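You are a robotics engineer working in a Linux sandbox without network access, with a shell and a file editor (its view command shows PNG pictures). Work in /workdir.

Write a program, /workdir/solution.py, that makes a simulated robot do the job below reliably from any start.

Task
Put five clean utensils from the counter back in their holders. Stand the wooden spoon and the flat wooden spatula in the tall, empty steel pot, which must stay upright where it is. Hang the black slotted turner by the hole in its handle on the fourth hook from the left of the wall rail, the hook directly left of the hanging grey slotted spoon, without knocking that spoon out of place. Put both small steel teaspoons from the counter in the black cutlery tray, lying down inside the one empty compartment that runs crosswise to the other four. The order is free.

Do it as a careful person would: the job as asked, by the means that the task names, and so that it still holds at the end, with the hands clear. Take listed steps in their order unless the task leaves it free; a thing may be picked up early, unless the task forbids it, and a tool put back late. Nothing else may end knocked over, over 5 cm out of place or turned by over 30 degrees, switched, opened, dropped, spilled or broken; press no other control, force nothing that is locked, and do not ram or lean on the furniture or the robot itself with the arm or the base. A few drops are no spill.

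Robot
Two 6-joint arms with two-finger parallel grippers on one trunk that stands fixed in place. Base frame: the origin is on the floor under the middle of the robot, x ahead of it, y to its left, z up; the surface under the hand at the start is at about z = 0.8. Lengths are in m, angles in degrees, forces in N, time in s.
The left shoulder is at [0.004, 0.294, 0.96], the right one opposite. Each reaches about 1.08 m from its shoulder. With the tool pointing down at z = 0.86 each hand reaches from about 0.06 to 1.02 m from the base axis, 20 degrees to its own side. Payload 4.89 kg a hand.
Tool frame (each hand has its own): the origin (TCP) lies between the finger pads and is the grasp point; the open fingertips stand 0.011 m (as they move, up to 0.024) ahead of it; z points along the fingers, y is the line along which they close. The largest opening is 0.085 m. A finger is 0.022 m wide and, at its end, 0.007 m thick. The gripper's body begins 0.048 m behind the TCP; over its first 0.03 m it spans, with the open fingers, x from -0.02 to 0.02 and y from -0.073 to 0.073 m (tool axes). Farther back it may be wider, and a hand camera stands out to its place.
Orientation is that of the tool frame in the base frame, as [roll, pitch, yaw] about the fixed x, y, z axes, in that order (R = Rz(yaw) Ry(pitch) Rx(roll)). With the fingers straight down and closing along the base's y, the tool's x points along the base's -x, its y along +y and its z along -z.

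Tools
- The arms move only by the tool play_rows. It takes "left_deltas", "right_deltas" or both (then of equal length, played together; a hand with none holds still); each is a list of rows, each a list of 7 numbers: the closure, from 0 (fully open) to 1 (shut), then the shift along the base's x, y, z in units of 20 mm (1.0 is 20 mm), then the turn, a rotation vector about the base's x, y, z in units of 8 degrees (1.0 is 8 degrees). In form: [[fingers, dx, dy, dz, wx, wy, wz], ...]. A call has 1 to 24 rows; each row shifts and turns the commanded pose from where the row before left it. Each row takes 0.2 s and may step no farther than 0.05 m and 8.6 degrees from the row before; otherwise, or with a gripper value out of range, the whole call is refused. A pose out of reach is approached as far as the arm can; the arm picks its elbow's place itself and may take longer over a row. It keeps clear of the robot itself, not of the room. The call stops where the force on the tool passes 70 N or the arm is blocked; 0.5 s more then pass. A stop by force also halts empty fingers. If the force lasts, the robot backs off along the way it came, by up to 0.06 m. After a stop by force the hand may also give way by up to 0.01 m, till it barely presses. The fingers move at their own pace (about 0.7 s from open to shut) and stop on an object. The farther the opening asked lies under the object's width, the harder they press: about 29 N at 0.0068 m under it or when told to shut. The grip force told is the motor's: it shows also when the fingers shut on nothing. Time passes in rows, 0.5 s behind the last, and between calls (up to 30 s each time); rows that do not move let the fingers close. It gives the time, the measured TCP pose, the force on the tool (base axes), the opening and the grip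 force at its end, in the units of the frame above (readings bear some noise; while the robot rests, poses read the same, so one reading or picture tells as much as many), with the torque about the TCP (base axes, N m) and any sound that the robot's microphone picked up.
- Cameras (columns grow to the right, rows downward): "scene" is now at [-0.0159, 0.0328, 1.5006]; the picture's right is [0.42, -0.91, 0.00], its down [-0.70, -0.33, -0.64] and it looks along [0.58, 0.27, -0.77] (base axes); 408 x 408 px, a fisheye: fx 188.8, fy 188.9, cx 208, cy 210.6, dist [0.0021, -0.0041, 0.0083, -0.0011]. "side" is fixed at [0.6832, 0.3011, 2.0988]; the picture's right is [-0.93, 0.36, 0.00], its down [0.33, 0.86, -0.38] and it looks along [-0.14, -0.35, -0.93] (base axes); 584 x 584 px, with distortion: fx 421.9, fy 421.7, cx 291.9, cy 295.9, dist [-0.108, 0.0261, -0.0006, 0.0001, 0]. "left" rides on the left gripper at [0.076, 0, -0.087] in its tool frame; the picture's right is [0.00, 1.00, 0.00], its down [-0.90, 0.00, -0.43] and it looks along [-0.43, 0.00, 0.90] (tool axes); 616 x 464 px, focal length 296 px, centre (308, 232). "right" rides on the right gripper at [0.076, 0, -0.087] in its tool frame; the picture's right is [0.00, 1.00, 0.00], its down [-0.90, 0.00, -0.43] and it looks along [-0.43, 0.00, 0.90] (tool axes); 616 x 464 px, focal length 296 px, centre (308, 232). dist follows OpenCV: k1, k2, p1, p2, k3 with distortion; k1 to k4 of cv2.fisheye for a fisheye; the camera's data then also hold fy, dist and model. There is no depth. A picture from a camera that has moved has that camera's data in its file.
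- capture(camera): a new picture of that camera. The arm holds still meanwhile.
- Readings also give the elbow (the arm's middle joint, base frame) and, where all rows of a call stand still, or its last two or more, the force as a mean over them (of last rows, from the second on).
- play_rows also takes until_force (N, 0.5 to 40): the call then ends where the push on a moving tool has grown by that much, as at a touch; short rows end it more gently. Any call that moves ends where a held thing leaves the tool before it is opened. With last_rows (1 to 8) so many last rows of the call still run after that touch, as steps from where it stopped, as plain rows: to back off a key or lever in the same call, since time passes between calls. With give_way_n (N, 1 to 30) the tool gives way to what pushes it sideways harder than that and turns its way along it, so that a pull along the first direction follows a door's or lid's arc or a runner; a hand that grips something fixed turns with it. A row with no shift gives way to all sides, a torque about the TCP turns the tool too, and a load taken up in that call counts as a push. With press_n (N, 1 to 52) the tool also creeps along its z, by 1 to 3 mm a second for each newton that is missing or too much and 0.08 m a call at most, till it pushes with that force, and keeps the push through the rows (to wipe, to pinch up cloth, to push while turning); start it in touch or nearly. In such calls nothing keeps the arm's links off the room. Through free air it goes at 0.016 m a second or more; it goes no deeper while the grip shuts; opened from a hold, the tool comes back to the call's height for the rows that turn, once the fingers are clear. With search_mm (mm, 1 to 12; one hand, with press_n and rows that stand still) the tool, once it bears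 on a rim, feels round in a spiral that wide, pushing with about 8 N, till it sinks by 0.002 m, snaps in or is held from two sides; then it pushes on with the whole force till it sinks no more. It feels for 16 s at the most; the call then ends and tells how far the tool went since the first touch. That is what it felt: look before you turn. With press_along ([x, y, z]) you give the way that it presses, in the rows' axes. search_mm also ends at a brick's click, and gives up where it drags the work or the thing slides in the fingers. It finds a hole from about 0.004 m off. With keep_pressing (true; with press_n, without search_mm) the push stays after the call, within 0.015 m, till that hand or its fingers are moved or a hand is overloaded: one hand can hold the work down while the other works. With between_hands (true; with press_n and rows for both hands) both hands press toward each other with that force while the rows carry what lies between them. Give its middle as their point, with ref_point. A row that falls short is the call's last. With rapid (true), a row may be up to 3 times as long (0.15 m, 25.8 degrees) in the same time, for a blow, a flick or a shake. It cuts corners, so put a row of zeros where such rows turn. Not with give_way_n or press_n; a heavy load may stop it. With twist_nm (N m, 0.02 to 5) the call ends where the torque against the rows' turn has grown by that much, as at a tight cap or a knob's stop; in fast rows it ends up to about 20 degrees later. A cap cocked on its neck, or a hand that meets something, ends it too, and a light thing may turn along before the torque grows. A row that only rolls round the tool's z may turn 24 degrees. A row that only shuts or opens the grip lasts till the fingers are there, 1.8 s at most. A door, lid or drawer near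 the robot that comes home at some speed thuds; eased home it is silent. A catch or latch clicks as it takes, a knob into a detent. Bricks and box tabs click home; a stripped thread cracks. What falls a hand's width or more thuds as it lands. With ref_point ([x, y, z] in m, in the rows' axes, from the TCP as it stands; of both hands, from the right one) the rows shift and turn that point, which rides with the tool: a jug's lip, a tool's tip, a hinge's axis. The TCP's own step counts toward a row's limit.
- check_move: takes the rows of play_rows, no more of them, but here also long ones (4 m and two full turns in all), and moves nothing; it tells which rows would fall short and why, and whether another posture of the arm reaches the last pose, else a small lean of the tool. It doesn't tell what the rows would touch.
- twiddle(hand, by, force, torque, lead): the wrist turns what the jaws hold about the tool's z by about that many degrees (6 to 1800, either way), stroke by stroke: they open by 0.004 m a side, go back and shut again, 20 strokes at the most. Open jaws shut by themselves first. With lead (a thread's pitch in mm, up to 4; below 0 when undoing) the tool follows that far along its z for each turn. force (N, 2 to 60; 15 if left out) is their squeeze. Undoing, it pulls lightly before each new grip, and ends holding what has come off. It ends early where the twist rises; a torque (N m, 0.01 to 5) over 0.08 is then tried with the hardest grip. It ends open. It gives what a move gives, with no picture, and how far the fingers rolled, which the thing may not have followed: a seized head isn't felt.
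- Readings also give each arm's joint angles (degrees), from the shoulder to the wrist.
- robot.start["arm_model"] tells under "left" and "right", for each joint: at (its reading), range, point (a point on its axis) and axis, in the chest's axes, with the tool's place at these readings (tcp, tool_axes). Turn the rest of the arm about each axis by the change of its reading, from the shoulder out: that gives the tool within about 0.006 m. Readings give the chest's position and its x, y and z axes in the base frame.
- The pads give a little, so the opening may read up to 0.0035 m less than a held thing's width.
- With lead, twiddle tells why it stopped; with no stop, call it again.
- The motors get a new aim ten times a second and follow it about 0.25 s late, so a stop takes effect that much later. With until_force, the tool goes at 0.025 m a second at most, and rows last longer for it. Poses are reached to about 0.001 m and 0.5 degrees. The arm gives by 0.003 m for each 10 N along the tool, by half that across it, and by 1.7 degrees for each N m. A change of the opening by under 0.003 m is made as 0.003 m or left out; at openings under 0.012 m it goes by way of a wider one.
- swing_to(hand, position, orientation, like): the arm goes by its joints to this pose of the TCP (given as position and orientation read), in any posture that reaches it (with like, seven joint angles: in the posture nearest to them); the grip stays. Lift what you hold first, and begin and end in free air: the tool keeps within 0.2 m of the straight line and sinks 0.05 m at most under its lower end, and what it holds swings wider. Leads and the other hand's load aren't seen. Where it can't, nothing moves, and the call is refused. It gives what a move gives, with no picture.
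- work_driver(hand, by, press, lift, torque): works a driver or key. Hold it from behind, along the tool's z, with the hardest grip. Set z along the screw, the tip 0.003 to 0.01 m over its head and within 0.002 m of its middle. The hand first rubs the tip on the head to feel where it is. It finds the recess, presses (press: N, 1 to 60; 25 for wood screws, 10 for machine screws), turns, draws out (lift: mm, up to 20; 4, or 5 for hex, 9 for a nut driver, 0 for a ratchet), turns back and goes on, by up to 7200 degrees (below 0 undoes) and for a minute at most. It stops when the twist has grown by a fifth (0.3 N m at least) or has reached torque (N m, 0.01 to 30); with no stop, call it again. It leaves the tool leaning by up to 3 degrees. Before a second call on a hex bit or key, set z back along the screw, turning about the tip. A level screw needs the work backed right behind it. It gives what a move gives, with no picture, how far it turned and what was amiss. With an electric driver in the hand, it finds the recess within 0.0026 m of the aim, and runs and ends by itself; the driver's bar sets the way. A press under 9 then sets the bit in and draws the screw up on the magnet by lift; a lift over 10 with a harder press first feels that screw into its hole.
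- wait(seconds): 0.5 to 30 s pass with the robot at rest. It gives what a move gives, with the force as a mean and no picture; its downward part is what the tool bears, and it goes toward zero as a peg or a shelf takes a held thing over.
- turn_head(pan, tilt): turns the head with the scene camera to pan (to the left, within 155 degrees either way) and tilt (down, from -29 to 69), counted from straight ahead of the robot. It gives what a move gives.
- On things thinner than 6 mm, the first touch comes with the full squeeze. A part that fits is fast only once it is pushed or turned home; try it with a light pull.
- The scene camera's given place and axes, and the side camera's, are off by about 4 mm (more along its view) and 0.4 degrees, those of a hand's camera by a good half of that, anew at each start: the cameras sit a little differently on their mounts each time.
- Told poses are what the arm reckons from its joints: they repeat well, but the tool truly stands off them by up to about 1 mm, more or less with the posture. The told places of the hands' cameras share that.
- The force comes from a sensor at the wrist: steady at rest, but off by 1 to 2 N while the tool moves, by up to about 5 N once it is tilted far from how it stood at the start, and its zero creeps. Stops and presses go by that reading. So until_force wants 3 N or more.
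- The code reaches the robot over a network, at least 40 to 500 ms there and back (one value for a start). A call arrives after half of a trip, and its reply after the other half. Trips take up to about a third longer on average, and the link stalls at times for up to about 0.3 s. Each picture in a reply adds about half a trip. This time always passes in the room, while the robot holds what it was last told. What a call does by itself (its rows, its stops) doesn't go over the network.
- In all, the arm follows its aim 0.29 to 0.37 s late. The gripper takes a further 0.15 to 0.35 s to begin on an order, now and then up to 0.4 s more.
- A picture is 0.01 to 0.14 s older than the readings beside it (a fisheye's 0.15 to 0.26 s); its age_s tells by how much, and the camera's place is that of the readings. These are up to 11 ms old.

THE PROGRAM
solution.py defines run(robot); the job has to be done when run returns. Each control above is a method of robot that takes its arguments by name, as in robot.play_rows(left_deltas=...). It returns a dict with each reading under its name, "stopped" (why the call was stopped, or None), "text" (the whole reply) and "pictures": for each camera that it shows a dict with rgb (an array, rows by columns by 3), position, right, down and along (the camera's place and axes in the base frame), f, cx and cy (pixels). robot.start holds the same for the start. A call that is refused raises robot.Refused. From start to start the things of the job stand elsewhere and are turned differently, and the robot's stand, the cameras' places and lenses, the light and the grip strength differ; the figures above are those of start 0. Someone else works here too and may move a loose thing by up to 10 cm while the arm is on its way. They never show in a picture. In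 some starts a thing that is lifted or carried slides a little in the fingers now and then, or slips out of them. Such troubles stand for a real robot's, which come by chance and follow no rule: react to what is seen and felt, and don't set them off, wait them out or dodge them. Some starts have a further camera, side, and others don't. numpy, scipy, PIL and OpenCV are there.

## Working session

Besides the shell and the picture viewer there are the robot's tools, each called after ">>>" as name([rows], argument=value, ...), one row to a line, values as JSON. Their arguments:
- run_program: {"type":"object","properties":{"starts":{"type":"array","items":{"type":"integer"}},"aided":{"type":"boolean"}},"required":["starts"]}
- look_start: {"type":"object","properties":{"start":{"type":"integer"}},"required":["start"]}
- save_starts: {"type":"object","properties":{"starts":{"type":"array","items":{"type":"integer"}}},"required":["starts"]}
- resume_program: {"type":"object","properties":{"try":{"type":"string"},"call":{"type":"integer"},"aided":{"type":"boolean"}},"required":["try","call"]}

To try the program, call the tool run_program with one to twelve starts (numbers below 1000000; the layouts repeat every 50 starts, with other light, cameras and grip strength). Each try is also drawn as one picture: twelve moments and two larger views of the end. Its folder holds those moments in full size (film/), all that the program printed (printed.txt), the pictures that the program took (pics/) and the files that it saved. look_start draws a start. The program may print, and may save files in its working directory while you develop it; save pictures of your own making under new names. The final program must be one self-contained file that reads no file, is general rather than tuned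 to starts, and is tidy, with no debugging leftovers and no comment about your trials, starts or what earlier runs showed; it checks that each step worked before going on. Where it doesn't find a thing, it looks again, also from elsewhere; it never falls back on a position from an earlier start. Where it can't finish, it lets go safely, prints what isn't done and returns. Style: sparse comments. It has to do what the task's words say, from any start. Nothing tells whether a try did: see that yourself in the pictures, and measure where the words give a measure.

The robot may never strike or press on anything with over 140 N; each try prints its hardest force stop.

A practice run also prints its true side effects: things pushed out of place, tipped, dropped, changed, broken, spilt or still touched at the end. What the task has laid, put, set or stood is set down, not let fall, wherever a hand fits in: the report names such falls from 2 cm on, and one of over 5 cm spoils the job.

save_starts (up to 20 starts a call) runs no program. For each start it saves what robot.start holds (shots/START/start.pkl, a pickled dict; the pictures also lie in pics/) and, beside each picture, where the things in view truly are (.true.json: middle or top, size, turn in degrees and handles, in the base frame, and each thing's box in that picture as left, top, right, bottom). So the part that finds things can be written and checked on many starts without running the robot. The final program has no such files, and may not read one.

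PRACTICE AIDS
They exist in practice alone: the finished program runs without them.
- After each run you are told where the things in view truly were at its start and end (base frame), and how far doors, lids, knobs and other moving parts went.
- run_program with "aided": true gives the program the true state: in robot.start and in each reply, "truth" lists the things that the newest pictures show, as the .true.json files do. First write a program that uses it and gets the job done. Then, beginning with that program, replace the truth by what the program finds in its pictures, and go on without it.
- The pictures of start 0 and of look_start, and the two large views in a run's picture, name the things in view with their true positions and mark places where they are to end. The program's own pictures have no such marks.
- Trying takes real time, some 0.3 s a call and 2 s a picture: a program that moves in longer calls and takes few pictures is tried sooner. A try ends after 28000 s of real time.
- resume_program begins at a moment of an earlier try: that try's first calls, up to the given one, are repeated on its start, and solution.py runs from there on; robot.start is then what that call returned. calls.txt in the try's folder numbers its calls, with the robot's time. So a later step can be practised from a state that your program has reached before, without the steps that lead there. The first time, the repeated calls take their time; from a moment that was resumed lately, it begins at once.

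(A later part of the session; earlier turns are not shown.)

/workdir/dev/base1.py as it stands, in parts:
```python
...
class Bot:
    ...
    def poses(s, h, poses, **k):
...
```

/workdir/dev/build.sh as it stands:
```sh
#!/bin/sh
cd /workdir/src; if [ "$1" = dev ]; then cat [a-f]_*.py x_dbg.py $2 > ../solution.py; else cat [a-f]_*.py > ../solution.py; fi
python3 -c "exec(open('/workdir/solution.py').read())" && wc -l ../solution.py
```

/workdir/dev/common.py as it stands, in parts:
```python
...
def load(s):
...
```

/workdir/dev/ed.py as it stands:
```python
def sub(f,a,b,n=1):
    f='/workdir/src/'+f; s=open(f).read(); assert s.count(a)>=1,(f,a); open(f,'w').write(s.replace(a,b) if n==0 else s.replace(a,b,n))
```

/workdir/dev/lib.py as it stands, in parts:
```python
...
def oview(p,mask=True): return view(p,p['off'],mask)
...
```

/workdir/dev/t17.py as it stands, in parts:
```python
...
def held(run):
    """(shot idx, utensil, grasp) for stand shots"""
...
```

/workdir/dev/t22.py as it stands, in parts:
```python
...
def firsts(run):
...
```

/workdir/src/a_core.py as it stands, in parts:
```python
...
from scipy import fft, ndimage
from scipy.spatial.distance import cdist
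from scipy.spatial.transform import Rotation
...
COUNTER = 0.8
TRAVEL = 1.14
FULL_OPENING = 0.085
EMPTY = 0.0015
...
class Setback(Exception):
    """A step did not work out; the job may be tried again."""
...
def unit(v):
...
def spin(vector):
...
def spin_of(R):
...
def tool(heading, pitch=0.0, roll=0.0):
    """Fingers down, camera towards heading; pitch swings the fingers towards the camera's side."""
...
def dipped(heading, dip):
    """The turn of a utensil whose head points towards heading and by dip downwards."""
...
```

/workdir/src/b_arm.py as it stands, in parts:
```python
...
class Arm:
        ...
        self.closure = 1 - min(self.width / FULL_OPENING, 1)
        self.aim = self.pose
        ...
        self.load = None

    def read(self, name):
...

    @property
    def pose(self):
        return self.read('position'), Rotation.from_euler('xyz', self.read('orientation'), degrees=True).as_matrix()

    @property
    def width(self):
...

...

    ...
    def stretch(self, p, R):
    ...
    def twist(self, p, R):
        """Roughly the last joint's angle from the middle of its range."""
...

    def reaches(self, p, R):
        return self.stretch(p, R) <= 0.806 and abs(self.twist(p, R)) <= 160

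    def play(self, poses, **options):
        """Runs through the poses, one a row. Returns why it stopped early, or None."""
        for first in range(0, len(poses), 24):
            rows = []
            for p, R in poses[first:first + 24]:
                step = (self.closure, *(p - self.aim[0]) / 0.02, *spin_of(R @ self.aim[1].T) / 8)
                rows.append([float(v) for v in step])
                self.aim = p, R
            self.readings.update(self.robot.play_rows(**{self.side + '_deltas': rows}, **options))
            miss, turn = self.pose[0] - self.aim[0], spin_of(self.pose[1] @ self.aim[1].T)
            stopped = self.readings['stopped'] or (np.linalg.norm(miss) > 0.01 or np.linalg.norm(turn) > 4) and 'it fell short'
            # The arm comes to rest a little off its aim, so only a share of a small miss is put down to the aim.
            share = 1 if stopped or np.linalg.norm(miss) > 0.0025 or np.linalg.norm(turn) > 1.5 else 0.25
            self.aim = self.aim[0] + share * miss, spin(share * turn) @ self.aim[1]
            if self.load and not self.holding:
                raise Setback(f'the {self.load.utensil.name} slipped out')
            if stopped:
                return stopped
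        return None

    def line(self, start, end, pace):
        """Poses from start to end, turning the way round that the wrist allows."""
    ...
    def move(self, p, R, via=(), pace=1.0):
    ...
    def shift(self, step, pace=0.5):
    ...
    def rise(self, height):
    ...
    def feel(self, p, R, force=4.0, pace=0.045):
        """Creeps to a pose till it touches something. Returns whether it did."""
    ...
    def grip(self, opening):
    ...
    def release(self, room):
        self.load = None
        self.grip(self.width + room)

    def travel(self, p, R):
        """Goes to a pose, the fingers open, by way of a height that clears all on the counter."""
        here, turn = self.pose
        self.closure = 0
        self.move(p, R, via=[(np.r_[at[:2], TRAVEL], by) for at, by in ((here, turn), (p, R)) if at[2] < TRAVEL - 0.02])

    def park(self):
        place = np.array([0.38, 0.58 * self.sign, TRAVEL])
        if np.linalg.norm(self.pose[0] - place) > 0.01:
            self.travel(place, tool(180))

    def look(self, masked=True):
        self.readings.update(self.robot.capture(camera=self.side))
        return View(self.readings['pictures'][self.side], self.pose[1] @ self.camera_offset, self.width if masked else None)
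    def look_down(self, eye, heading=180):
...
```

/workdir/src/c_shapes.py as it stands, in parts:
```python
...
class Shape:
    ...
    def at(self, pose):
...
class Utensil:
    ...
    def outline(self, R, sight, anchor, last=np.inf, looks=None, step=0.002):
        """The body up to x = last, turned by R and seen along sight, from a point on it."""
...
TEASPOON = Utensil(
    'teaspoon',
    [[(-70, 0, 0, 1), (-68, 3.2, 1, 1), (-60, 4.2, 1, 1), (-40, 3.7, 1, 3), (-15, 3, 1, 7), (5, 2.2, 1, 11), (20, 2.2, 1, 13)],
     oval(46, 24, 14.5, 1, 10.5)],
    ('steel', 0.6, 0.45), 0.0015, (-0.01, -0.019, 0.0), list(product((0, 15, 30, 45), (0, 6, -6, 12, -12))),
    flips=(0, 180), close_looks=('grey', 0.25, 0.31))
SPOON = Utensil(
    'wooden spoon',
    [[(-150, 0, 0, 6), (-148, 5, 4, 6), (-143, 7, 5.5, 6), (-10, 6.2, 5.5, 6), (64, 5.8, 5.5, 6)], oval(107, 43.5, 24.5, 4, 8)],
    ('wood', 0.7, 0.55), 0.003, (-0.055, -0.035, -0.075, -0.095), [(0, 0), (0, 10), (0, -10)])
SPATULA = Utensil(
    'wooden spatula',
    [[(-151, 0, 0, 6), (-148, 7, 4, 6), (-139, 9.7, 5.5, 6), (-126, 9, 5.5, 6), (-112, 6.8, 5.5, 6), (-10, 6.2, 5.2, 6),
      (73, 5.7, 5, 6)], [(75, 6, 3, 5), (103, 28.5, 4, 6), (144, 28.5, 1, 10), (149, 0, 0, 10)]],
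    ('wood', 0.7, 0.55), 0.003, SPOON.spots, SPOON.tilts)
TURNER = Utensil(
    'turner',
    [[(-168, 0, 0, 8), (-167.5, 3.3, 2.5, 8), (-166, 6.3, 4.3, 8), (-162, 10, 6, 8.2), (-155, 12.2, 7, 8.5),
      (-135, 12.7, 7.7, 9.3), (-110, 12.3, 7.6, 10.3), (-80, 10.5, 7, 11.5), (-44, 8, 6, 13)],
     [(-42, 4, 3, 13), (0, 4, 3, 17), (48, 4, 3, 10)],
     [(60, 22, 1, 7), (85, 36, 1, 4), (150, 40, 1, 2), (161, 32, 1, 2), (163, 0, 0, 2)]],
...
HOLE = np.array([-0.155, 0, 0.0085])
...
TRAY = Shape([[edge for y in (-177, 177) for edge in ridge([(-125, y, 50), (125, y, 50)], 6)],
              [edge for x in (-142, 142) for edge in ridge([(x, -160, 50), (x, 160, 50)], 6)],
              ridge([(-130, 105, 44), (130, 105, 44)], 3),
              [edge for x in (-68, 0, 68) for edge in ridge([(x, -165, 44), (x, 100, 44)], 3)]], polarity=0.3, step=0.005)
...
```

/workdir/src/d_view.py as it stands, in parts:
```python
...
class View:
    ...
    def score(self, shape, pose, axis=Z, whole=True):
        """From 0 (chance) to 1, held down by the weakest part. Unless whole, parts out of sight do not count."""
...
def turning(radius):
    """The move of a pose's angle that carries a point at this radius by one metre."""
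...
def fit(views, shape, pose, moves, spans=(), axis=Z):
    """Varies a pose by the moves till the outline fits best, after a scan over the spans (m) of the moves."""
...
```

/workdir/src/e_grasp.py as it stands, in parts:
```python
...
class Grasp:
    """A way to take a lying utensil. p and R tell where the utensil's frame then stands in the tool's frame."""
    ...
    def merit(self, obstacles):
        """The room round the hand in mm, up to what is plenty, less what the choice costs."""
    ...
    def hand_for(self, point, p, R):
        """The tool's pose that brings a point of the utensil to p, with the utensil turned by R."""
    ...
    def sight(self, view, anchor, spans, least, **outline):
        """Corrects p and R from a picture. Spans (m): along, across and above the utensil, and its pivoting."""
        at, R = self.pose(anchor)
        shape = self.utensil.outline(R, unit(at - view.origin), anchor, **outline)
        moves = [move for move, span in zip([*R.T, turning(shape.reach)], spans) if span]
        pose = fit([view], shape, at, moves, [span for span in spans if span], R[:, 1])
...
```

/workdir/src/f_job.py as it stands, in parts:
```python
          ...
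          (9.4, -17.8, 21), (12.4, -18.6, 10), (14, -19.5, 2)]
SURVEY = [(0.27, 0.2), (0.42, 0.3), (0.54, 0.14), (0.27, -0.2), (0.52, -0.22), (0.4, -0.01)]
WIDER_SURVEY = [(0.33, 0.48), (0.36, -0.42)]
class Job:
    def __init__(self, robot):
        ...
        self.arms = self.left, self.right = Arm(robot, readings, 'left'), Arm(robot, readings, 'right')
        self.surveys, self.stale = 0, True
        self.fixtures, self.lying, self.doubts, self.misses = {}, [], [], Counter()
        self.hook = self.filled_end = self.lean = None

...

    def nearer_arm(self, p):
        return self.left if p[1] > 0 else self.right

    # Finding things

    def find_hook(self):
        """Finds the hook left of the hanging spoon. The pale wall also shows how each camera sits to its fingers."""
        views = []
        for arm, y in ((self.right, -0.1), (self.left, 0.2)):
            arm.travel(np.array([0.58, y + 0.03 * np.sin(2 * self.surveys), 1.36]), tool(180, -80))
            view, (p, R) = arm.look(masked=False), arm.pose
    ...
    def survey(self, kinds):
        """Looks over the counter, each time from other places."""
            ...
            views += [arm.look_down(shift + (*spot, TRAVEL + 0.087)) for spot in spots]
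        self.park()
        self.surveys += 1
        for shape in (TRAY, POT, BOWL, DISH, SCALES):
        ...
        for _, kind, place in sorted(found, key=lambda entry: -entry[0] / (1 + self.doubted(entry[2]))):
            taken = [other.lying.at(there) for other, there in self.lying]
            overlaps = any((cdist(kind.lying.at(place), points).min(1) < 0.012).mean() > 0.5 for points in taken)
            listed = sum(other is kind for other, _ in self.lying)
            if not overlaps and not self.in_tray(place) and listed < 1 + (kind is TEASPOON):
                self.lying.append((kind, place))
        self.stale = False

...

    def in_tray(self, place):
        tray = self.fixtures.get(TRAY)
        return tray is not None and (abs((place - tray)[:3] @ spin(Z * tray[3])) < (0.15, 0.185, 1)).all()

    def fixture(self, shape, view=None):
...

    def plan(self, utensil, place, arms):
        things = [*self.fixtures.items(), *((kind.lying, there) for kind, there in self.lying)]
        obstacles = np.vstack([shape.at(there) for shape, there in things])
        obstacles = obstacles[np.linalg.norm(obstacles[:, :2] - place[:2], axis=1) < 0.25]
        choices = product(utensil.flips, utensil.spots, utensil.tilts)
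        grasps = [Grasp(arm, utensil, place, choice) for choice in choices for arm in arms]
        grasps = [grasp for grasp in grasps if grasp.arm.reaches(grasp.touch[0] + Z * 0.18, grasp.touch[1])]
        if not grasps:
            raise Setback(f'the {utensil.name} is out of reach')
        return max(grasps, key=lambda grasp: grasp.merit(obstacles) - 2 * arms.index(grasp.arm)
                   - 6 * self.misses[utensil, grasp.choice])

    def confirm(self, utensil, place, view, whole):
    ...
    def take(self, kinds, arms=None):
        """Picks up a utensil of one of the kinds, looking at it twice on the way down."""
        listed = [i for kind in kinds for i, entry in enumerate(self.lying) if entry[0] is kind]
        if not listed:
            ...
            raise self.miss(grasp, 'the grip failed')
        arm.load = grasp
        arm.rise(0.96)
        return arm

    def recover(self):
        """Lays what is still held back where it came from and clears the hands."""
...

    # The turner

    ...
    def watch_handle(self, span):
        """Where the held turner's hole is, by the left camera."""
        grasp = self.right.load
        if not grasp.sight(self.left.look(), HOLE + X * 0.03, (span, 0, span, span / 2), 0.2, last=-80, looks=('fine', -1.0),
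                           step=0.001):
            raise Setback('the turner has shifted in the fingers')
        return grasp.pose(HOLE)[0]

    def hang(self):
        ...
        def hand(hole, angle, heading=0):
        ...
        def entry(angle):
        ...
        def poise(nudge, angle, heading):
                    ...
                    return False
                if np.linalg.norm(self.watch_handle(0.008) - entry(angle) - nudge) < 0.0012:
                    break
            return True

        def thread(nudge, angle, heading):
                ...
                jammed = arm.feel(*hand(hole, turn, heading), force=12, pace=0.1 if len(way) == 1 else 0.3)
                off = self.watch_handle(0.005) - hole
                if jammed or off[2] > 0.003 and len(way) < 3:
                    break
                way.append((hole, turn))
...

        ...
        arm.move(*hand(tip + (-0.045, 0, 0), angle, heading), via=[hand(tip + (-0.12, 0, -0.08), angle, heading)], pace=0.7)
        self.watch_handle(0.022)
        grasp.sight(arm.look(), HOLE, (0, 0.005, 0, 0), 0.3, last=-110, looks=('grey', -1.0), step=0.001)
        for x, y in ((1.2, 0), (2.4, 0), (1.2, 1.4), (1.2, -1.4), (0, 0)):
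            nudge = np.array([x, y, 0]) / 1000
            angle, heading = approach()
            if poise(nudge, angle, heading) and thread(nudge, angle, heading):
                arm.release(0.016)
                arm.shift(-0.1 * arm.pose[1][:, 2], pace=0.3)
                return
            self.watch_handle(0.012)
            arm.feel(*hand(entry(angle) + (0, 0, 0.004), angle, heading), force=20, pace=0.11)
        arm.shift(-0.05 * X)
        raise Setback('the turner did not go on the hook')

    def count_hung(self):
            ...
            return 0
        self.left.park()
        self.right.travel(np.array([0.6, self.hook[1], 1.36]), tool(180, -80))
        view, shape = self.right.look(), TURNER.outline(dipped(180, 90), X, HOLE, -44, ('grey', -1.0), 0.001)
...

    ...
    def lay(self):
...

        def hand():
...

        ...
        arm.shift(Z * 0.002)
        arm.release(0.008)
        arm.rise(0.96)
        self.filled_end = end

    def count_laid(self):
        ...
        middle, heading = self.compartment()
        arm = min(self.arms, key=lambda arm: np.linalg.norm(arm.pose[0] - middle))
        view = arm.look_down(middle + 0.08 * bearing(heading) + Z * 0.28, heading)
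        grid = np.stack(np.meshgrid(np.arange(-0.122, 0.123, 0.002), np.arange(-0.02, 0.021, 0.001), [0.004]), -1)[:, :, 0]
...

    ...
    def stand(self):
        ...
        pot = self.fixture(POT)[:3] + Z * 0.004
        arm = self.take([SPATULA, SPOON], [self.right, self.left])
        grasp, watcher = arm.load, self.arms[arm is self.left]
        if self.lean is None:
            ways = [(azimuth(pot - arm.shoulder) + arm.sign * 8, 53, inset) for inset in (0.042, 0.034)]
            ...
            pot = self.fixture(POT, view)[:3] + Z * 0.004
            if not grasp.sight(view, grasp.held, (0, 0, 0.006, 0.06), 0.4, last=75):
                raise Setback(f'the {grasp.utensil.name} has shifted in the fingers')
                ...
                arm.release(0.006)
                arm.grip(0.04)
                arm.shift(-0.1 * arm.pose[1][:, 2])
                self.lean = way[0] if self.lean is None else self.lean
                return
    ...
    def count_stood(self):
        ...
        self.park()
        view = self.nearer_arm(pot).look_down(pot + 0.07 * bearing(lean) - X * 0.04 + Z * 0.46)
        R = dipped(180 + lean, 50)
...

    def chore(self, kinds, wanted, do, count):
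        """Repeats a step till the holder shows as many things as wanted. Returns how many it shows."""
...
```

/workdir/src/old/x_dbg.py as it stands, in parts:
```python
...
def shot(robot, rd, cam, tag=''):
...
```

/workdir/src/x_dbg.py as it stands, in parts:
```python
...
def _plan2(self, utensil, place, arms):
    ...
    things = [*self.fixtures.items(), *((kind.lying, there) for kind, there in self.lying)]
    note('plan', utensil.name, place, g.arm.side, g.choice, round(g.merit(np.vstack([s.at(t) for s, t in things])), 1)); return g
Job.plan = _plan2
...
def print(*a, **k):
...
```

View /workdir/view/a.png

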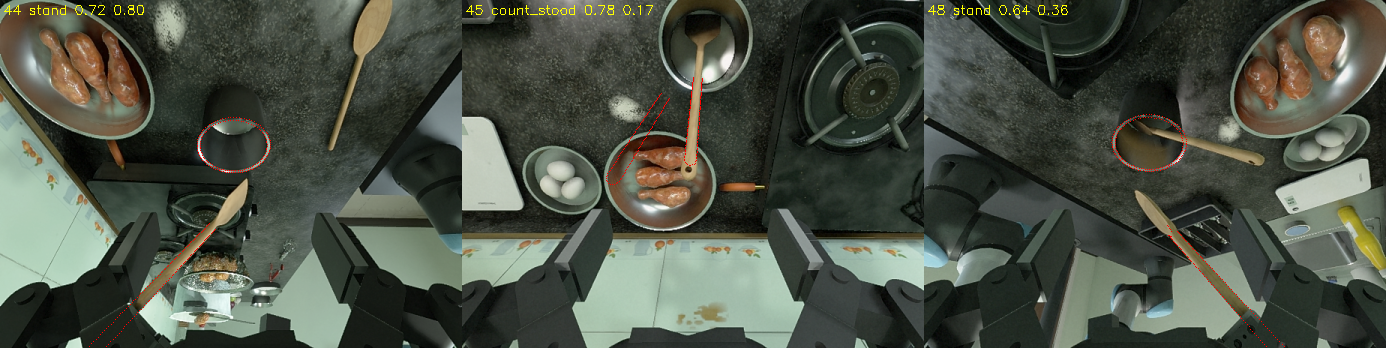

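```bash
cd /workdir/dev; python3 - <<'E'
from ed import sub
b='b_arm.py'
sub(b,'''    def reaches(self, p, R):
        return self.stretch(p, R) <= 0.806 and abs(self.twist(p, R)) <= 160

    def play(self, poses, **options):
        """Runs through the poses, one a row. Returns why it stopped early, or None."""
        for first in range(0, len(poses), 24):
            rows = []
            for p, R in poses[first:first + 24]:
                step = (self.closure, *(p - self.aim[0]) / 0.02, *spin_of(R @ self.aim[1].T) / 8)
                rows.append([float(v) for v in step])
                self.aim = p, R
            self.readings.update(self.robot.play_rows(**{self.side + '_deltas': rows}, **options))
            miss, turn = self.pose[0] - self.aim[0], spin_of(self.pose[1] @ self.aim[1].T)
''','''    def reaches(self, p, R):
        wrist = p - 0.2422 * R[:, 2]
        own, other = (np.linalg.norm((wrist - self.shoulder * (1, side, 1))[:2]) for side in (1, -1))
        return self.stretch(p, R) <= 0.806 and abs(self.twist(p, R)) <= 160 and own > 0.26 and other > 0.315

    def gets_to(self, p, R):
        """Asks the robot whether the hand can come down to a pose."""
        over = np.r_[p[:2], TRAVEL], R
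        return 'fall short' not in self.robot.check_move(**self.rows(self.line(self.aim, over, 3) + self.line(over, (p, R), 2)))['text']

    def rows(self, poses):
        steps = [(self.closure, *(p - before) / 0.02, *spin_of(R @ turn.T) / 8)
                 for (before, turn), (p, R) in zip([self.aim, *poses], poses)]
        return {self.side + '_deltas': np.array(steps).tolist()}

    def play(self, poses, **options):
        """Runs through the poses, one a row. Returns why it stopped early, or None."""
        for first in range(0, len(poses), 24):
            chunk = poses[first:first + 24]
            self.readings.update(self.robot.play_rows(**self.rows(chunk), **options))
            self.aim = chunk[-1]
            miss, turn = self.pose[0] - self.aim[0], spin_of(self.pose[1] @ self.aim[1].T)
''')
sub(b,'''            if self.load and not self.holding:
                raise Setback(f'the {self.load.utensil.name} slipped out')
''','''            if self.load and self.width < EMPTY:
                lost, self.load = self.load, None
                raise Setback(f'the {lost.utensil.name} slipped out')
''')
sub(b,'''    @property
    def holding(self):
        return self.load is not None and self.width > EMPTY

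''','')
sub(b,'''        self.grip(self.width + room)
''','''        self.grip(min(self.width + room, FULL_OPENING))
''')
sub(b,'''        """Goes to a pose, the fingers open, by way of a height that clears all on the counter."""
        here, turn = self.pose
        self.closure = 0
''','''        """Goes to a pose by way of a height that clears all on the counter. Empty fingers open."""
        here, turn = self.pose
        self.closure = self.closure if self.load else 0
''')
sub(b,'''        if np.linalg.norm(self.pose[0] - place) > 0.01:
            self.travel(place, tool(180))
''','''        if np.linalg.norm(self.pose[0] - place) > 0.01:
            if self.width < FULL_OPENING - 0.005:
                self.shift(-0.1 * self.pose[1][:, 2], pace=0.35)
            self.travel(place, tool(180))
''')
e='e_grasp.py'
sub(e,"Spans (m): along, across and above the utensil, and its pivoting.","Spans (m): along and above the utensil, and its pivoting.")
sub(e,"zip([*R.T, turning(shape.reach)], spans)","zip([R[:, 0], R[:, 2], turning(shape.reach)], spans)")
c='c_shapes.py'
sub(c,"(-0.055, -0.035, -0.075, -0.095), [(0, 0), (0, 10), (0, -10)])","(-0.055, -0.035, -0.075, -0.095, 0.045), [(0, 0), (0, 10), (0, -10)])")
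f='f_job.py'
sub(f,'''        self.surveys, self.stale = 0, True
''','''        self.surveys, self.carried, self.stale = 0, 0, True
''')
sub(f,'''    def park(self):
        for arm in sorted(self.arms, key=lambda arm: -arm.sign * arm.pose[0][1]):
            arm.park()

    def nearer_arm(self, p):
        return self.left if p[1] > 0 else self.right
''','''    def nearer_arm(self, p):
        return self.left if p[1] > 0 else self.right

    def clear_hands(self):
        """Parks both arms. What is still held is laid back where it came from."""
        for arm in sorted(self.arms, key=lambda arm: (arm.load is not None, -arm.sign * arm.pose[0][1])):
            if arm.load:
                self.set_down(arm, [arm.load.place, *self.free_places(arm.load)])
            arm.park()
''')
sub(f,"        self.park()\n        self.surveys += 1","        self.clear_hands()\n        self.surveys += 1")
sub(f,'''    def plan(self, utensil, place, arms):
        things = [*self.fixtures.items(), *((kind.lying, there) for kind, there in self.lying)]
        obstacles = np.vstack([shape.at(there) for shape, there in things])
        obstacles = obstacles[np.linalg.norm(obstacles[:, :2] - place[:2], axis=1) < 0.25]
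        choices = product(utensil.flips, utensil.spots, utensil.tilts)
        grasps = [Grasp(arm, utensil, place, choice) for choice in choices for arm in arms]
        grasps = [grasp for grasp in grasps if grasp.arm.reaches(grasp.touch[0] + Z * 0.18, grasp.touch[1])]
        if not grasps:
            raise Setback(f'the {utensil.name} is out of reach')
        return max(grasps, key=lambda grasp: grasp.merit(obstacles) - 2 * arms.index(grasp.arm)
                   - 6 * self.misses[utensil, grasp.choice])
''','''    def obstacles(self):
        things = [*self.fixtures.items(), *((kind.lying, there) for kind, there in self.lying)]
        return np.vstack([np.empty((0, 3)), *(shape.at(there) for shape, there in things)])

    def plan(self, utensil, place, arms):
        obstacles = self.obstacles()
        obstacles = obstacles[np.linalg.norm(obstacles[:, :2] - place[:2], axis=1) < 0.25]
        choices = product(utensil.flips, utensil.spots, utensil.tilts)
        grasps = [Grasp(arm, utensil, place, choice) for choice in choices for arm in arms]
        grasps = [grasp for grasp in grasps if grasp.arm.reaches(grasp.touch[0] + Z * 0.18, grasp.touch[1])]
        grasps.sort(key=lambda grasp: 2 * arms.index(grasp.arm) + 6 * self.misses[utensil, grasp.choice] - grasp.merit(obstacles))
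        for grasp in grasps[:30]:
            if grasp.arm.gets_to(*grasp.touch):
                return grasp
        raise Setback(f'the {utensil.name} is out of reach')
''')
sub(f,'''        arm.load = grasp
        arm.rise(0.96)
        return arm
''','''        arm.load = grasp
        self.carried += 1
        arm.rise(0.96)
        return arm
''')
s=open('/workdir/src/'+f).read()
i,j=s.index('    def recover(self):'),s.index('    # The turner')
s=s[:i]+'''    def free_places(self, grasp):
        """The clearest places on the counter for a held utensil."""
        obstacles = self.obstacles()[:, :2]
        places = [np.array([x, y, COUNTER, grasp.place[3]]) for x, y in product((0.34, 0.39, 0.44), (0.1, 0.15, 0.2, 0.25))]
        return sorted(places, key=lambda place: -cdist(grasp.utensil.lying.at(place)[:, :2], obstacles).min(initial=1))[:3]

    def set_down(self, arm, places):
        for place in places:
            p, R = arm.load.hand_for(np.zeros(3), place[:3], dipped(place[3], 0))
            arm.rise(TRAVEL)
            arm.move(p + Z * 0.15, R, via=[(np.r_[p[:2], TRAVEL], R)], pace=0.7)
            arm.feel(p - Z * 0.005, R, pace=0.08)
            if arm.pose[0][2] < p[2] + 0.02 or place is places[-1]:
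                arm.release(0.014)
                self.carried -= 1
                return

'''+s[j:]
open('/workdir/src/'+f,'w').write(s)
sub(f,'''        """Where the held turner's hole is, by the left camera."""
        grasp = self.right.load
        if not grasp.sight(self.left.look(), HOLE + X * 0.03, (span, 0, span, span / 2), 0.2, last=-80, looks=('fine', -1.0),
                           step=0.001):
            raise Setback('the turner has shifted in the fingers')
        return grasp.pose(HOLE)[0]
''','''        """Where the held turner's hole is, by the left camera, or None if the handle is not near where it should be."""
        grasp, view = self.right.load, self.left.look()
        seen = grasp.sight(view, HOLE + X * 0.03, (span, span, span / 2), 0.35, last=-80, looks=('grey', -1.0), step=0.001)
        return grasp.pose(HOLE)[0] if seen else None
''')
sub(f,'''                if np.linalg.norm(self.watch_handle(0.008) - entry(angle) - nudge) < 0.0012:
                    break
            return True
''','''                hole = self.watch_handle(0.012)
                if hole is None or np.linalg.norm(hole - entry(angle) - nudge) < 0.001:
                    break
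            return hole is not None
''')
sub(f,'''                off = self.watch_handle(0.005) - hole
                if jammed or off[2] > 0.003 and len(way) < 3:
''','''                seen = self.watch_handle(0.008)
                if jammed or len(way) < 3 and (seen is None or seen[2] > hole[2] + 0.003):
''')
sub(f,'''        self.watch_handle(0.022)
        grasp.sight(arm.look(), HOLE, (0, 0.005, 0, 0), 0.3, last=-110, looks=('grey', -1.0), step=0.001)
        for x, y in ((1.2, 0), (2.4, 0), (1.2, 1.4), (1.2, -1.4), (0, 0)):
            nudge = np.array([x, y, 0]) / 1000
''','''        for x, y in NUDGES:
            if self.watch_handle(0.025) is None:
                break
            nudge = np.array([x, y, 0]) / 1000
''')
sub(f,'''                arm.release(0.016)
                arm.shift(-0.1 * arm.pose[1][:, 2], pace=0.3)
                return
            self.watch_handle(0.012)
            arm.feel(*hand(entry(angle) + (0, 0, 0.004), angle, heading), force=20, pace=0.11)
        arm.shift(-0.05 * X)
''','''                arm.release(0.016)
                return
            self.watch_handle(0.012)
            for offset in ((0, 0, 0.005), (-0.04, 0, 0.005)):
                arm.feel(*hand(entry(angle) + offset, angle, heading), force=20, pace=0.11)
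''')
sub(f,"SURVEY = [","NUDGES = [(1.2, 0), (1.2, 1.5), (1.2, -1.5), (2.7, 0), (-0.3, 0)]\nSURVEY = [")
sub(f,"        self.left.park()\n        self.right.travel(np.array([0.6,","        self.right.travel(np.array([0.6,")
sub(f,'''        arm.release(0.008)
        arm.rise(0.96)
''','''        arm.release(0.008)
        arm.rise(0.9)
''')
sub(f,'''        arm = min(self.arms, key=lambda arm: np.linalg.norm(arm.pose[0] - middle))
        view = arm.look_down(middle''','''        view = self.right.look_down(middle''')
sub(f,'''        arm = self.take([SPATULA, SPOON], [self.right, self.left])
        grasp, watcher = arm.load, self.arms[arm is self.left]
''','''        arm = self.take([SPATULA, SPOON], self.arms)
        grasp, watcher = arm.load, self.arms[arm is self.left]
        if grasp.held[0] > 0:
            self.set_down(arm, self.free_places(grasp))
            return
''')
sub(f,"(0, 0, 0.006, 0.06), 0.4, last=75)","(0, 0.006, 0.06), 0.25, last=75)")
sub(f,'''                arm.grip(0.04)
                arm.shift(-0.1 * arm.pose[1][:, 2])
''','''                arm.grip(0.04)
''')
sub(f,'''        self.park()
        view = self.nearer_arm(pot)''','''        view = self.nearer_arm(pot)''')
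s=open('/workdir/src/'+f).read()
i=s.index('    def chore(self')
s=s[:i]+'''    def attempt(self, step):
        """Runs a step between cleared hands. Returns what it gives, or None after a setback."""
        try:
            self.clear_hands()
            return step()
        except self.troubles as trouble:
            print(f'Setback: {trouble}')
            self.stale = True
            return None

    def chore(self, kinds, wanted, do, count):
        """Repeats a step till the holder shows as many things as wanted. Returns whether it does."""
        done = self.carried = 0
        for _ in range(wanted + 6):
            if self.stale:
                self.attempt(lambda: self.survey(kinds))
            self.attempt(do)
            done, before = min(self.attempt(count) or 0, self.carried), done
            if done >= wanted:
                return True
            self.stale |= done <= before
        return False


def run(robot):
    job = Job(robot)
    chores = [('the turner on its hook', [TURNER, TEASPOON, SPATULA, SPOON], 1, job.hang, job.count_hung),
              ('both teaspoons in the tray', [TEASPOON, SPATULA, SPOON], 2, job.lay, job.count_laid),
              ('the wooden spoon and spatula in the pot', [SPATULA, SPOON], 2, job.stand, job.count_stood)]
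    for name, *chore in chores:
        print(f'{"Done" if job.chore(*chore) else "Not done"}: {name}')
    job.attempt(job.clear_hands)
'''
open('/workdir/src/'+f,'w').write(s)
sub('x_dbg.py',"    things = [*self.fixtures.items(), *((kind.lying, there) for kind, there in self.lying)]\n","")
sub('x_dbg.py',"np.vstack([s.at(t) for s, t in things])","self.obstacles()")
E
grep -h 'score sight<watch_handle' ../runs/01[56]*/log.txt | awk '{print $3}' | sort | uniq -c | head -3
cat > t23.py <<'E'
from t22 import *
for run in ('016_start14','016_start5','015_start11','014_start3'):
    (k,ch),*_=firsts(run); L=open(f'/workdir/runs/{run}/log.txt').read().split('\n'); out=[]; g=None
    for l in L:
        if l.startswith('shot') and 'watch_handle' in l:
            p=shot(run,int(l.split()[1])); v=oview(p); arm=Arm(None,p['read'],'right')
            g=g or Grasp(arm,TURNER,np.array([.5,0,.8,0]),ch); g.arm=arm
            g.sight(v,HOLE+X*.03,(.012,.012,.006),0,last=-80,looks=('grey',-1.),step=.001); at,R=g.pose(HOLE+X*.03)
            sh=TURNER.outline(R,unit(at-v.origin),HOLE+X*.03,last=-80,looks=('grey',-1.),step=.001)
            q=fit([v],sh,at+R[:,2]*.035,[R[:,0],R[:,2],turning(sh.reach)],[.012,.012,.006],R[:,1])
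            out.append('%.2f/%.2f'%(v.score(sh,np.r_[at,0],R[:,1],False),v.score(sh,q,R[:,1],False)))
    print(run,*out)
E
python3 t23.py
```

```text
      1 0.34
      1 0.39
      2 0.41
016_start14 0.86/0.15 0.86/0.05 0.86/0.07 0.84/0.22 0.86/0.14 0.84/0.31 0.84/0.31 0.85/0.29 0.89/0.42 0.78/0.42 0.78/0.40 0.80/0.25 0.88/0.34 0.92/0.46 0.91/0.49
016_start5 0.85/0.13 0.84/0.12 0.83/0.09 0.83/0.27 0.78/0.29 0.78/0.26 0.85/0.28 0.87/0.36 0.76/0.39 0.75/0.38 0.78/0.24 0.87/0.35 0.91/0.34 0.91/0.50
015_start11 0.84/0.12 0.84/0.13 0.81/0.07 0.77/0.06 0.82/0.28 0.81/0.29 0.85/0.39 0.88/0.41 0.78/0.41 0.78/0.38 0.79/0.19 0.87/0.39 0.91/0.35 0.91/0.48
014_start3 0.82/0.12 0.83/0.12 0.82/0.07 0.73/0.10 0.81/0.28 0.82/0.30 0.88/0.45 0.78/0.44 0.77/0.39 0.79/0.24 0.87/0.31 0.91/0.34 0.91/0.49
```

```bash
cd /workdir/dev; python3 - <<'E'
from ed import sub
sub('f_job.py',"span / 2), 0.35, last=-80","span / 2), 0.55, last=-80")
sub('f_job.py','"""Runs a step between cleared hands. Returns','"""Clears the hands and runs a step. Returns')
E
mv ../src/y_probe.py ../src/z_exp.py ../src/old/; ./build.sh dev
```

```text
1027 ../solution.py
```

>>> run_program(starts=[14,10,12,20])

```text
start 14: the program ran to its end; ended at 503 s after 222 calls; force stops 0; side effects: none; picture: runs/017_start14/film.png
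truly, at the start (base frame, m): wooden spoon middle [0.32, 0.17, 0.808], turned -90.0 degrees; oil pot top [0.522, 0.239, 0.804], turned -5.0 degrees; wooden spatula middle [0.229, 0.264, 0.806], turned -96.0 degrees; turner middle [0.54, 0.04, 0.81], turned 180.0 degrees; fourth utensil rail hook top [0.887, -0.007, 1.405], turned -90.0 degrees; teaspoon middle [0.5, 0.13, 0.807], turned 180.0 degrees; cutlery tray top [0.39, -0.042, 0.804], turned 0.0 degrees; teaspoon middle [0.599, -0.125, 0.807], turned -68.0 degrees; slotted spoon middle [0.888, -0.1, 1.247], turned 173.0 degrees
truly, at the end (base frame, m): wooden spoon middle [0.56, 0.243, 0.932], turned -173.0 degrees; oil pot top [0.521, 0.239, 0.804], turned -5.0 degrees; wooden spatula middle [0.568, 0.225, 0.914], turned 166.0 degrees; turner middle [0.89, -0.007, 1.246], turned -9.0 degrees; fourth utensil rail hook top [0.887, -0.007, 1.405], turned -90.0 degrees; teaspoon middle [0.426, -0.044, 0.811], turned 5.0 degrees; cutlery tray top [0.39, -0.042, 0.804], turned 0.0 degrees; teaspoon middle [0.356, -0.042, 0.811], turned -174.0 degrees; slotted spoon middle [0.888, -0.1, 1.247], turned 173.0 degrees; right burner knob middle [0.511, 0.607, 0.858], turned to -0.0 degrees (shut 0.0, open 170.0); pan support middle [0.632, 0.561, 0.912], turned -94.0 degrees; middle burner knob middle [0.517, 0.77, 0.858], turned to -0.0 degrees (shut 0.0, open 170.0); fried thigh middle [0.616, 0.789, 0.938], turned -90.0 degrees; fried drumstick middle [0.565, 0.838, 0.936], turned -90.0 degrees; sponge middle [0.488, -0.395, 0.816]; mesh colander middle [0.609, 0.848, 0.945], turned -90.0 degrees
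truly, parts that move: right burner knob turns from 0 (shut) to 170 (open) degrees: -0 at the start, -0 to -0 on the way, -0 at the end; middle burner knob turns from 0 (shut) to 170 (open) degrees: -0 at the start, -0 to -0 on the way, -0 at the end; kitchen scale tare button slides from 0 (shut) to 2 (open) mm: -0 at the start, -0 to -0 on the way, -0 at the end; socket switch turns from -7 (shut) to 7 (open) degrees: -7 at the start, -7 to -7 on the way, -7 at the end; top right unit drawer slides from 0 (shut) to 595 (open) mm: 0 at the start, 0 to 0 on the way, 0 at the end
Done: the turner on its hook
Done: both teaspoons in the tray
Done: the wooden spoon and spatula in the pot

start 10: the program ran to its end; ended at 616 s after 271 calls; force stops 0; side effects: none; picture: runs/017_start10/film.png
truly, at the start (base frame, m): wooden spoon middle [0.37, 0.12, 0.808], turned -90.0 degrees; oil pot top [0.564, 0.273, 0.804], turned 21.0 degrees; wooden spatula middle [0.28, 0.25, 0.806], turned -81.0 degrees; turner middle [0.59, -0.01, 0.81], turned -180.0 degrees; fourth utensil rail hook top [0.937, -0.057, 1.405], turned -90.0 degrees; teaspoon middle [0.512, 0.098, 0.807], turned 42.0 degrees; cutlery tray top [0.44, -0.092, 0.804], turned 0.0 degrees; teaspoon middle [0.643, -0.205, 0.807], turned -103.0 degrees; slotted spoon middle [0.938, -0.15, 1.247], turned 173.0 degrees; spoon middle [0.486, -0.293, 0.813], turned -96.0 degrees; soup spoon middle [0.555, -0.293, 0.813], turned -96.0 degrees; cutlery tray middle [0.44, -0.23, 0.825], turned 0.0 degrees; soup spoon middle [0.529, -0.233, 0.813], turned 84.0 degrees; spoon middle [0.462, -0.233, 0.813], turned 84.0 degrees; fork middle [0.419, -0.263, 0.815], turned 89.0 degrees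; fork middle [0.393, -0.263, 0.815], turned 91.0 degrees
truly, at the end (base frame, m): wooden spoon middle [0.601, 0.279, 0.931], turned -168.0 degrees; oil pot top [0.564, 0.273, 0.804], turned 21.0 degrees; wooden spatula middle [0.612, 0.262, 0.915], turned 171.0 degrees; turner middle [0.939, -0.057, 1.246], turned 7.0 degrees; fourth utensil rail hook top [0.937, -0.057, 1.405], turned -90.0 degrees; teaspoon middle [0.478, -0.097, 0.812], turned -171.0 degrees; cutlery tray top [0.441, -0.094, 0.804], turned 0.0 degrees; teaspoon middle [0.405, -0.094, 0.811], turned -175.0 degrees; slotted spoon middle [0.938, -0.15, 1.247], turned 173.0 degrees; right burner knob middle [0.561, 0.557, 0.858], turned to -0.0 degrees (shut 0.0, open 170.0); middle burner knob middle [0.567, 0.72, 0.858], turned to -0.0 degrees (shut 0.0, open 170.0); fried drumstick middle [0.615, 0.788, 0.936], turned -90.0 degrees; pan support middle [0.682, 0.511, 0.912], turned -94.0 degrees; fried thigh middle [0.665, 0.739, 0.938], turned -90.0 degrees; sponge middle [0.538, -0.445, 0.816]; mesh colander middle [0.659, 0.798, 0.945], turned -90.0 degrees
truly, parts that move: right burner knob turns from 0 (shut) to 170 (open) degrees: -0 at the start, -0 to -0 on the way, -0 at the end; middle burner knob turns from 0 (shut) to 170 (open) degrees: -0 at the start, -0 to -0 on the way, -0 at the end; kitchen scale tare button slides from 0 (shut) to 2 (open) mm: -0 at the start, -0 to -0 on the way, -0 at the end; top right unit drawer slides from 0 (shut) to 595 (open) mm: 0 at the start, 0 to 0 on the way, 0 at the end; second right unit drawer slides from 0 (shut) to 595 (open) mm: 0 at the start, 0 to 0 on the way, 0 at the end
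Done: the turner on its hook
Setback: the teaspoon slipped out
Done: both teaspoons in the tray
Setback: the wooden spoon slipped out
Setback: the wooden spatula is out of reach
Done: the wooden spoon and spatula in the pot

start 12: the program ran to its end; ended at 495 s after 214 calls; force stops 0; side effects: none; picture: runs/017_start12/film.png
truly, at the start (base frame, m): wooden spoon middle [0.37, 0.17, 0.808], turned -90.0 degrees; oil pot top [0.51, 0.273, 0.804], turned -167.0 degrees; wooden spatula middle [0.293, 0.266, 0.806], turned 91.0 degrees; turner middle [0.59, 0.04, 0.81], turned -180.0 degrees; fourth utensil rail hook top [0.937, -0.007, 1.405], turned -90.0 degrees; teaspoon middle [0.549, 0.112, 0.807], turned 180.0 degrees; cutlery tray top [0.44, -0.042, 0.804], turned 0.0 degrees; teaspoon middle [0.648, -0.246, 0.807], turned -67.0 degrees; slotted spoon middle [0.938, -0.1, 1.247], turned 173.0 degrees; spoon middle [0.486, -0.243, 0.813], turned -96.0 degrees; soup spoon middle [0.555, -0.243, 0.813], turned -96.0 degrees; sponge middle [0.538, -0.395, 0.816]; cutlery tray middle [0.44, -0.18, 0.825], turned 0.0 degrees; fork middle [0.419, -0.213, 0.815], turned 89.0 degrees; soup spoon middle [0.529, -0.183, 0.813], turned 84.0 degrees; spoon middle [0.462, -0.183, 0.813], turned 84.0 degrees
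truly, at the end (base frame, m): wooden spoon middle [0.549, 0.277, 0.932], turned -170.0 degrees; oil pot top [0.508, 0.274, 0.804], turned -167.0 degrees; wooden spatula middle [0.557, 0.266, 0.914], turned 173.0 degrees; turner middle [0.939, -0.006, 1.246], turned 16.0 degrees; fourth utensil rail hook top [0.937, -0.007, 1.405], turned -90.0 degrees; teaspoon middle [0.401, -0.043, 0.811], turned -175.0 degrees; cutlery tray top [0.44, -0.042, 0.804], turned 0.0 degrees; teaspoon middle [0.482, -0.045, 0.812], turned -172.0 degrees; slotted spoon middle [0.938, -0.1, 1.247], turned 173.0 degrees; right burner knob middle [0.561, 0.607, 0.858], turned to -0.0 degrees (shut 0.0, open 170.0); pan support middle [0.682, 0.561, 0.912], turned -94.0 degrees; middle burner knob middle [0.567, 0.77, 0.858], turned to -0.0 degrees (shut 0.0, open 170.0); sponge middle [0.538, -0.395, 0.816]; fried thigh middle [0.665, 0.789, 0.938], turned -90.0 degrees; fried drumstick middle [0.615, 0.838, 0.936], turned -90.0 degrees; mesh colander middle [0.659, 0.848, 0.945], turned -90.0 degrees
truly, parts that move: right burner knob turns from 0 (shut) to 170 (open) degrees: -0 at the start, -0 to -0 on the way, -0 at the end; middle burner knob turns from 0 (shut) to 170 (open) degrees: -0 at the start, -0 to -0 on the way, -0 at the end; kitchen scale tare button slides from 0 (shut) to 2 (open) mm: -0 at the start, -0 to -0 on the way, -0 at the end; socket switch turns from -7 (shut) to 7 (open) degrees: -7 at the start, -7 to -7 on the way, -7 at the end; top right unit drawer slides from 0 (shut) to 595 (open) mm: 0 at the start, 0 to 0 on the way, 0 at the end; second socket switch turns from -7 (shut) to 7 (open) degrees: 7 at the start, 7 to 7 on the way, 7 at the end
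Done: the turner on its hook
Done: both teaspoons in the tray
Setback: the wooden spoon slipped out
Done: the wooden spoon and spatula in the pot

start 20: the program ran to its end; ended at 413 s after 185 calls; force stops 0; side effects: none; picture: runs/017_start20/film.png
truly, at the start (base frame, m): wooden spoon middle [0.351, 0.215, 0.808], turned -83.0 degrees; oil pot top [0.569, 0.269, 0.804], turned -36.0 degrees; wooden spatula middle [0.243, 0.21, 0.806], turned 80.0 degrees; turner middle [0.54, -0.01, 0.81], turned 180.0 degrees; fourth utensil rail hook top [0.887, -0.057, 1.405], turned -90.0 degrees; teaspoon middle [0.548, 0.085, 0.807], turned -160.0 degrees; cutlery tray top [0.39, -0.092, 0.804], turned 0.0 degrees; teaspoon middle [0.656, -0.098, 0.807], turned -12.0 degrees; slotted spoon middle [0.888, -0.15, 1.247], turned 173.0 degrees
truly, at the end (base frame, m): wooden spoon middle [0.606, 0.268, 0.934], turned -170.0 degrees; oil pot top [0.567, 0.268, 0.804], turned -36.0 degrees; wooden spatula middle [0.616, 0.257, 0.914], turned 171.0 degrees; turner middle [0.889, -0.057, 1.246], turned 15.0 degrees; fourth utensil rail hook top [0.887, -0.057, 1.405], turned -90.0 degrees; teaspoon middle [0.351, -0.088, 0.811], turned -168.0 degrees; cutlery tray top [0.39, -0.092, 0.804], turned 0.0 degrees; teaspoon middle [0.431, -0.093, 0.811], turned -176.0 degrees; slotted spoon middle [0.888, -0.15, 1.247], turned 173.0 degrees; right burner knob middle [0.511, 0.557, 0.858], turned to -0.0 degrees (shut 0.0, open 170.0); pan support middle [0.632, 0.511, 0.912], turned -94.0 degrees; sponge middle [0.488, -0.445, 0.816]; mesh colander middle [0.609, 0.798, 0.945], turned -90.0 degrees; spoon middle [0.435, -0.293, 0.813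], turned -96.0 degrees; soup spoon middle [0.505, -0.293, 0.813], turned -96.0 degrees
truly, parts that move: right burner knob turns from 0 (shut) to 170 (open) degrees: -0 at the start, -0 to -0 on the way, -0 at the end; middle burner knob turns from 0 (shut) to 170 (open) degrees: -0 at the start, -0 to -0 on the way, -0 at the end; second socket switch turns from -7 (shut) to 7 (open) degrees: 7 at the start, 7 to 7 on the way, 7 at the end; kitchen scale tare button slides from 0 (shut) to 2 (open) mm: -0 at the start, -0 to -0 on the way, -0 at the end; socket switch turns from -7 (shut) to 7 (open) degrees: -7 at the start, -7 to -7 on the way, -7 at the end; top right unit drawer slides from 0 (shut) to 595 (open) mm: 0 at the start, 0 to 0 on the way, 0 at the end
Done: the turner on its hook
Done: both teaspoons in the tray
Done: the wooden spoon and spatula in the pot
```

```bash
cd /workdir; grep -E '^find 0.15|^plan|PRINT|covered|count_stood<|stopped|fell|sight<stand' runs/017_start10/log.txt | grep -v 'feel<take' | sed 's/  */ /g; s/ j7.*//' | cut -c1-135 | tail -36; grep -B3 'PRINT Setback: the teaspoon' runs/017_start10/log.txt | sed 's/  */ /g'| cut -c1-200; grep 'feel<lay' runs/017_start1[02]/log.txt | sed 's/  */ /g'| cut -c1-140
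```

```text
240 l move<lay [0.5041 0.0009 0.9605] err [15.8 92.1 -0.1] F [-0.5 0.2 -0.2] w 0.0
PRINT Setback: the teaspoon slipped out
 covered 0.14
find 0.151 3.3 2.33@(0.280,0.251,279) 1.87@(0.371,0.124,270)
find 0.15 2.6 3.25@(0.370,0.119,270) 1.32@(0.281,0.240,279)
plan teaspoon [ 0.5015 0.0116 0.8 103.4664] left (0, -0.01, (0, 0)) 7.8
plan teaspoon [ 0.505 0.0088 0.8 102.0613] left (0, -0.01, (0, 0)) 7.8
332 l feel<lay [ 0.4893 -0.0943 0.8318] err [-0.4 -0.9 6.1] F [0.5 0. 0.5] w 0.0073
 covered 0.214
PRINT Done: both teaspoons in the tray
plan wooden spatula [ 0.28 0.251 0.8 278.6571] left (0, -0.055, (0, -10)) 3.5
plan wooden spatula [ 0.2792 0.2491 0.8 278.6571] left (0, -0.055, (0, -10)) 3.5
 score sight<stand 0.8 [0.6649 0.2559 1.1663 0.9736]
402 l feel<stand [0.626 0.2585 0.9779] err [-0.7 -0.6 7.7] F [ 1.7 -0.1 -2.1] w 0.012
 score count_stood<attempt 0.83 [ 0.6052 0.2626 0.9069 -0.8866]
 score count_stood<attempt 0.14 [ 0.6168 0.2143 0.929 31.6665]
plan wooden spoon [ 0.37 0.1187 0.8 269.9358] left (0, -0.055, (0, 0)) 7.5
plan wooden spoon [ 0.3697 0.1187 0.8 269.8579] left (0, -0.055, (0, 0)) 7.5
448 l move<take [0.3703 0.1735 0.9605] err [0.1 0.1 0.5] F [-0.5 0.4 -0.9] w 0.0
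PRINT Setback: the wooden spoon slipped out
 score count_stood<attempt 0.84 [ 0.6056 0.2624 0.9074 -0.9526]
 score count_stood<attempt 0.14 [ 0.6213 0.2197 0.9333 22.5228]
find 0.151 3.5 1.90@(0.374,0.189,269) 0.86@(0.751,0.353,17)
find 0.15 3.7 3.79@(0.374,0.186,269) 1.04@(0.752,0.355,18)
PRINT Setback: the wooden spatula is out of reach
 score count_stood<attempt 0.83 [ 0.6044 0.2628 0.9085 -0.7915]
 score count_stood<attempt 0.16 [ 0.6251 0.2735 0.931 -10.5502]
find 0.151 3.4 1.82@(0.375,0.191,269)
find 0.15 3.7 3.45@(0.375,0.186,269) 1.16@(0.729,0.305,8)
plan wooden spoon [ 0.3746 0.1862 0.8 269.4098] left (0, -0.055, (0, 0)) 7.5
plan wooden spoon [ 0.3738 0.1852 0.8 269.4877] left (0, -0.055, (0, 0)) 7.5
 score sight<stand 0.52 [0.6565 0.2936 1.1724 0.831 ]
595 l feel<stand [0.6222 0.2804 0.9843] err [ 0.3 0.4 12.5] F [ 0.6 -0.1 -0.8] w 0.012
 score count_stood<attempt 0.91 [ 0.6116 0.2829 0.9094 20.6183]
 score count_stood<attempt 0.83 [ 0.6059 0.263 0.9062 -0.7265]
PRINT Done: the wooden spoon and spatula in the pot
234 l grip<take [0.5042 0.0895 0.8258] err [-0.2 0. -0.1] F [ 0.6 0.2 -0.6] w 0.0073 j7 -115.2 
236 l move<take [0.504 0.0897 0.9606] err [-0.2 0.2 0.6] F [-0.5 0. -0.4] w 0.0073 j7 -115.2 
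240 l move<lay [0.5041 0.0009 0.9605] err [15.8 92.1 -0.1] F [-0.5 0.2 -0.2] w 0.0 j7 -36.4 stopped in row 13 (left hand): the held thing left the tool; the commanded pose is now the 
PRINT Setback: the teaspoon slipped out
runs/017_start10/log.txt:191 r feel<lay [ 0.4129 -0.0913 0.8295] err [0.6 0.2 3.8] F [-0.3 0. 1.3] w 0.0073 j7 21.5 stopped in row 22 (right
runs/017_start10/log.txt:332 l feel<lay [ 0.4893 -0.0943 0.8318] err [-0.4 -0.9 6.1] F [0.5 0. 0.5] w 0.0073 j7 43.0 stopped in row 22 (left
runs/017_start12/log.txt:197 l feel<lay [ 0.4133 -0.0412 0.8298] err [0.1 0.1 4.1] F [ 0. -0.6 0.5] w 0.0073 j7 44.2 stopped in row 22 (left
runs/017_start12/log.txt:258 r feel<lay [ 0.4896 -0.0419 0.832 ] err [ 0.9 -0.3 6.3] F [-0.2 -0.1 0.4] w 0.0073 j7 23.3 stopped in row 22 (r
```

```bash
cd /workdir/dev; grep -h -A3 '^plan wooden' ../runs/01[4-7]*/log.txt | grep -h 'confirm<take' | awk '{print $3}' | sort | uniq -c | head -4; for k in wooden teaspoon turner; do echo $k; for f in ../runs/01[5-7]*/log.txt; do awk -v k=$k '/^plan /{c=($2==k)} c&&/confirm<take/{printf "%s ", $3}' $f; done | tr ' ' '\n' | sort | head -8 | tr '\n' ' '; echo; done; python3 - <<'E'
from ed import sub
f='f_job.py'
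sub(f,'''            taken = [other.lying.at(there) for other, there in self.lying]
            overlaps = any((cdist(kind.lying.at(place), points).min(1) < 0.012).mean() > 0.5 for points in taken)
            listed = sum(other is kind for other, _ in self.lying)
            if not overlaps and not self.in_tray(place) and listed < 1 + (kind is TEASPOON):
''','''            listed = sum(other is kind for other, _ in self.lying)
            if listed < 1 + (kind is TEASPOON) and not self.overlaps(kind.lying.at(place)):
''')
sub(f,'''    def in_tray(self, place):
        tray = self.fixtures.get(TRAY)
        return tray is not None and (abs((place - tray)[:3] @ spin(Z * tray[3])) < (0.15, 0.185, 1)).all()
''','''    def overlaps(self, outline):
        """Whether an outline runs over something that is already known."""
        for shape, place in self.fixtures.items():
            footprint = Delaunay((0.9 * shape.at(place) + 0.1 * place[:3])[:, :2])
            if (footprint.find_simplex(outline[:, :2]) >= 0).mean() > 0.25:
                return True
        return any((cdist(outline, kind.lying.at(place)).min(1) < 0.012).mean() > 0.5 for kind, place in self.lying)
''')
sub('a_core.py',"from scipy.spatial.distance","from scipy.spatial import Delaunay\nfrom scipy.spatial.distance")
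sub(f,"listed = [i for kind in kinds for i, entry in enumerate(self.lying) if entry[0] is kind]","listed = [i for i, (kind, _) in enumerate(self.lying) if kind in kinds]")
sub(f,'''        arm = self.take([SPATULA, SPOON], self.arms)
''','''        spatula_first = self.lean is None and any(kind is SPATULA for kind, _ in self.lying)
        arm = self.take([SPATULA] if spatula_first else [SPATULA, SPOON], self.arms)
''')
E
./build.sh dev
```

```text
      2 0.83
      8 0.84
      5 0.85
      8 0.86
wooden
0.8 0.81 0.81 0.82 0.83 0.84 0.84 0.84 
teaspoon
0.32 0.35 0.39 0.42 0.43 0.43 0.47 0.49 
turner
0.5 0.51 0.51 0.51 0.51 0.52 0.52 0.53 
1031 ../solution.py
```

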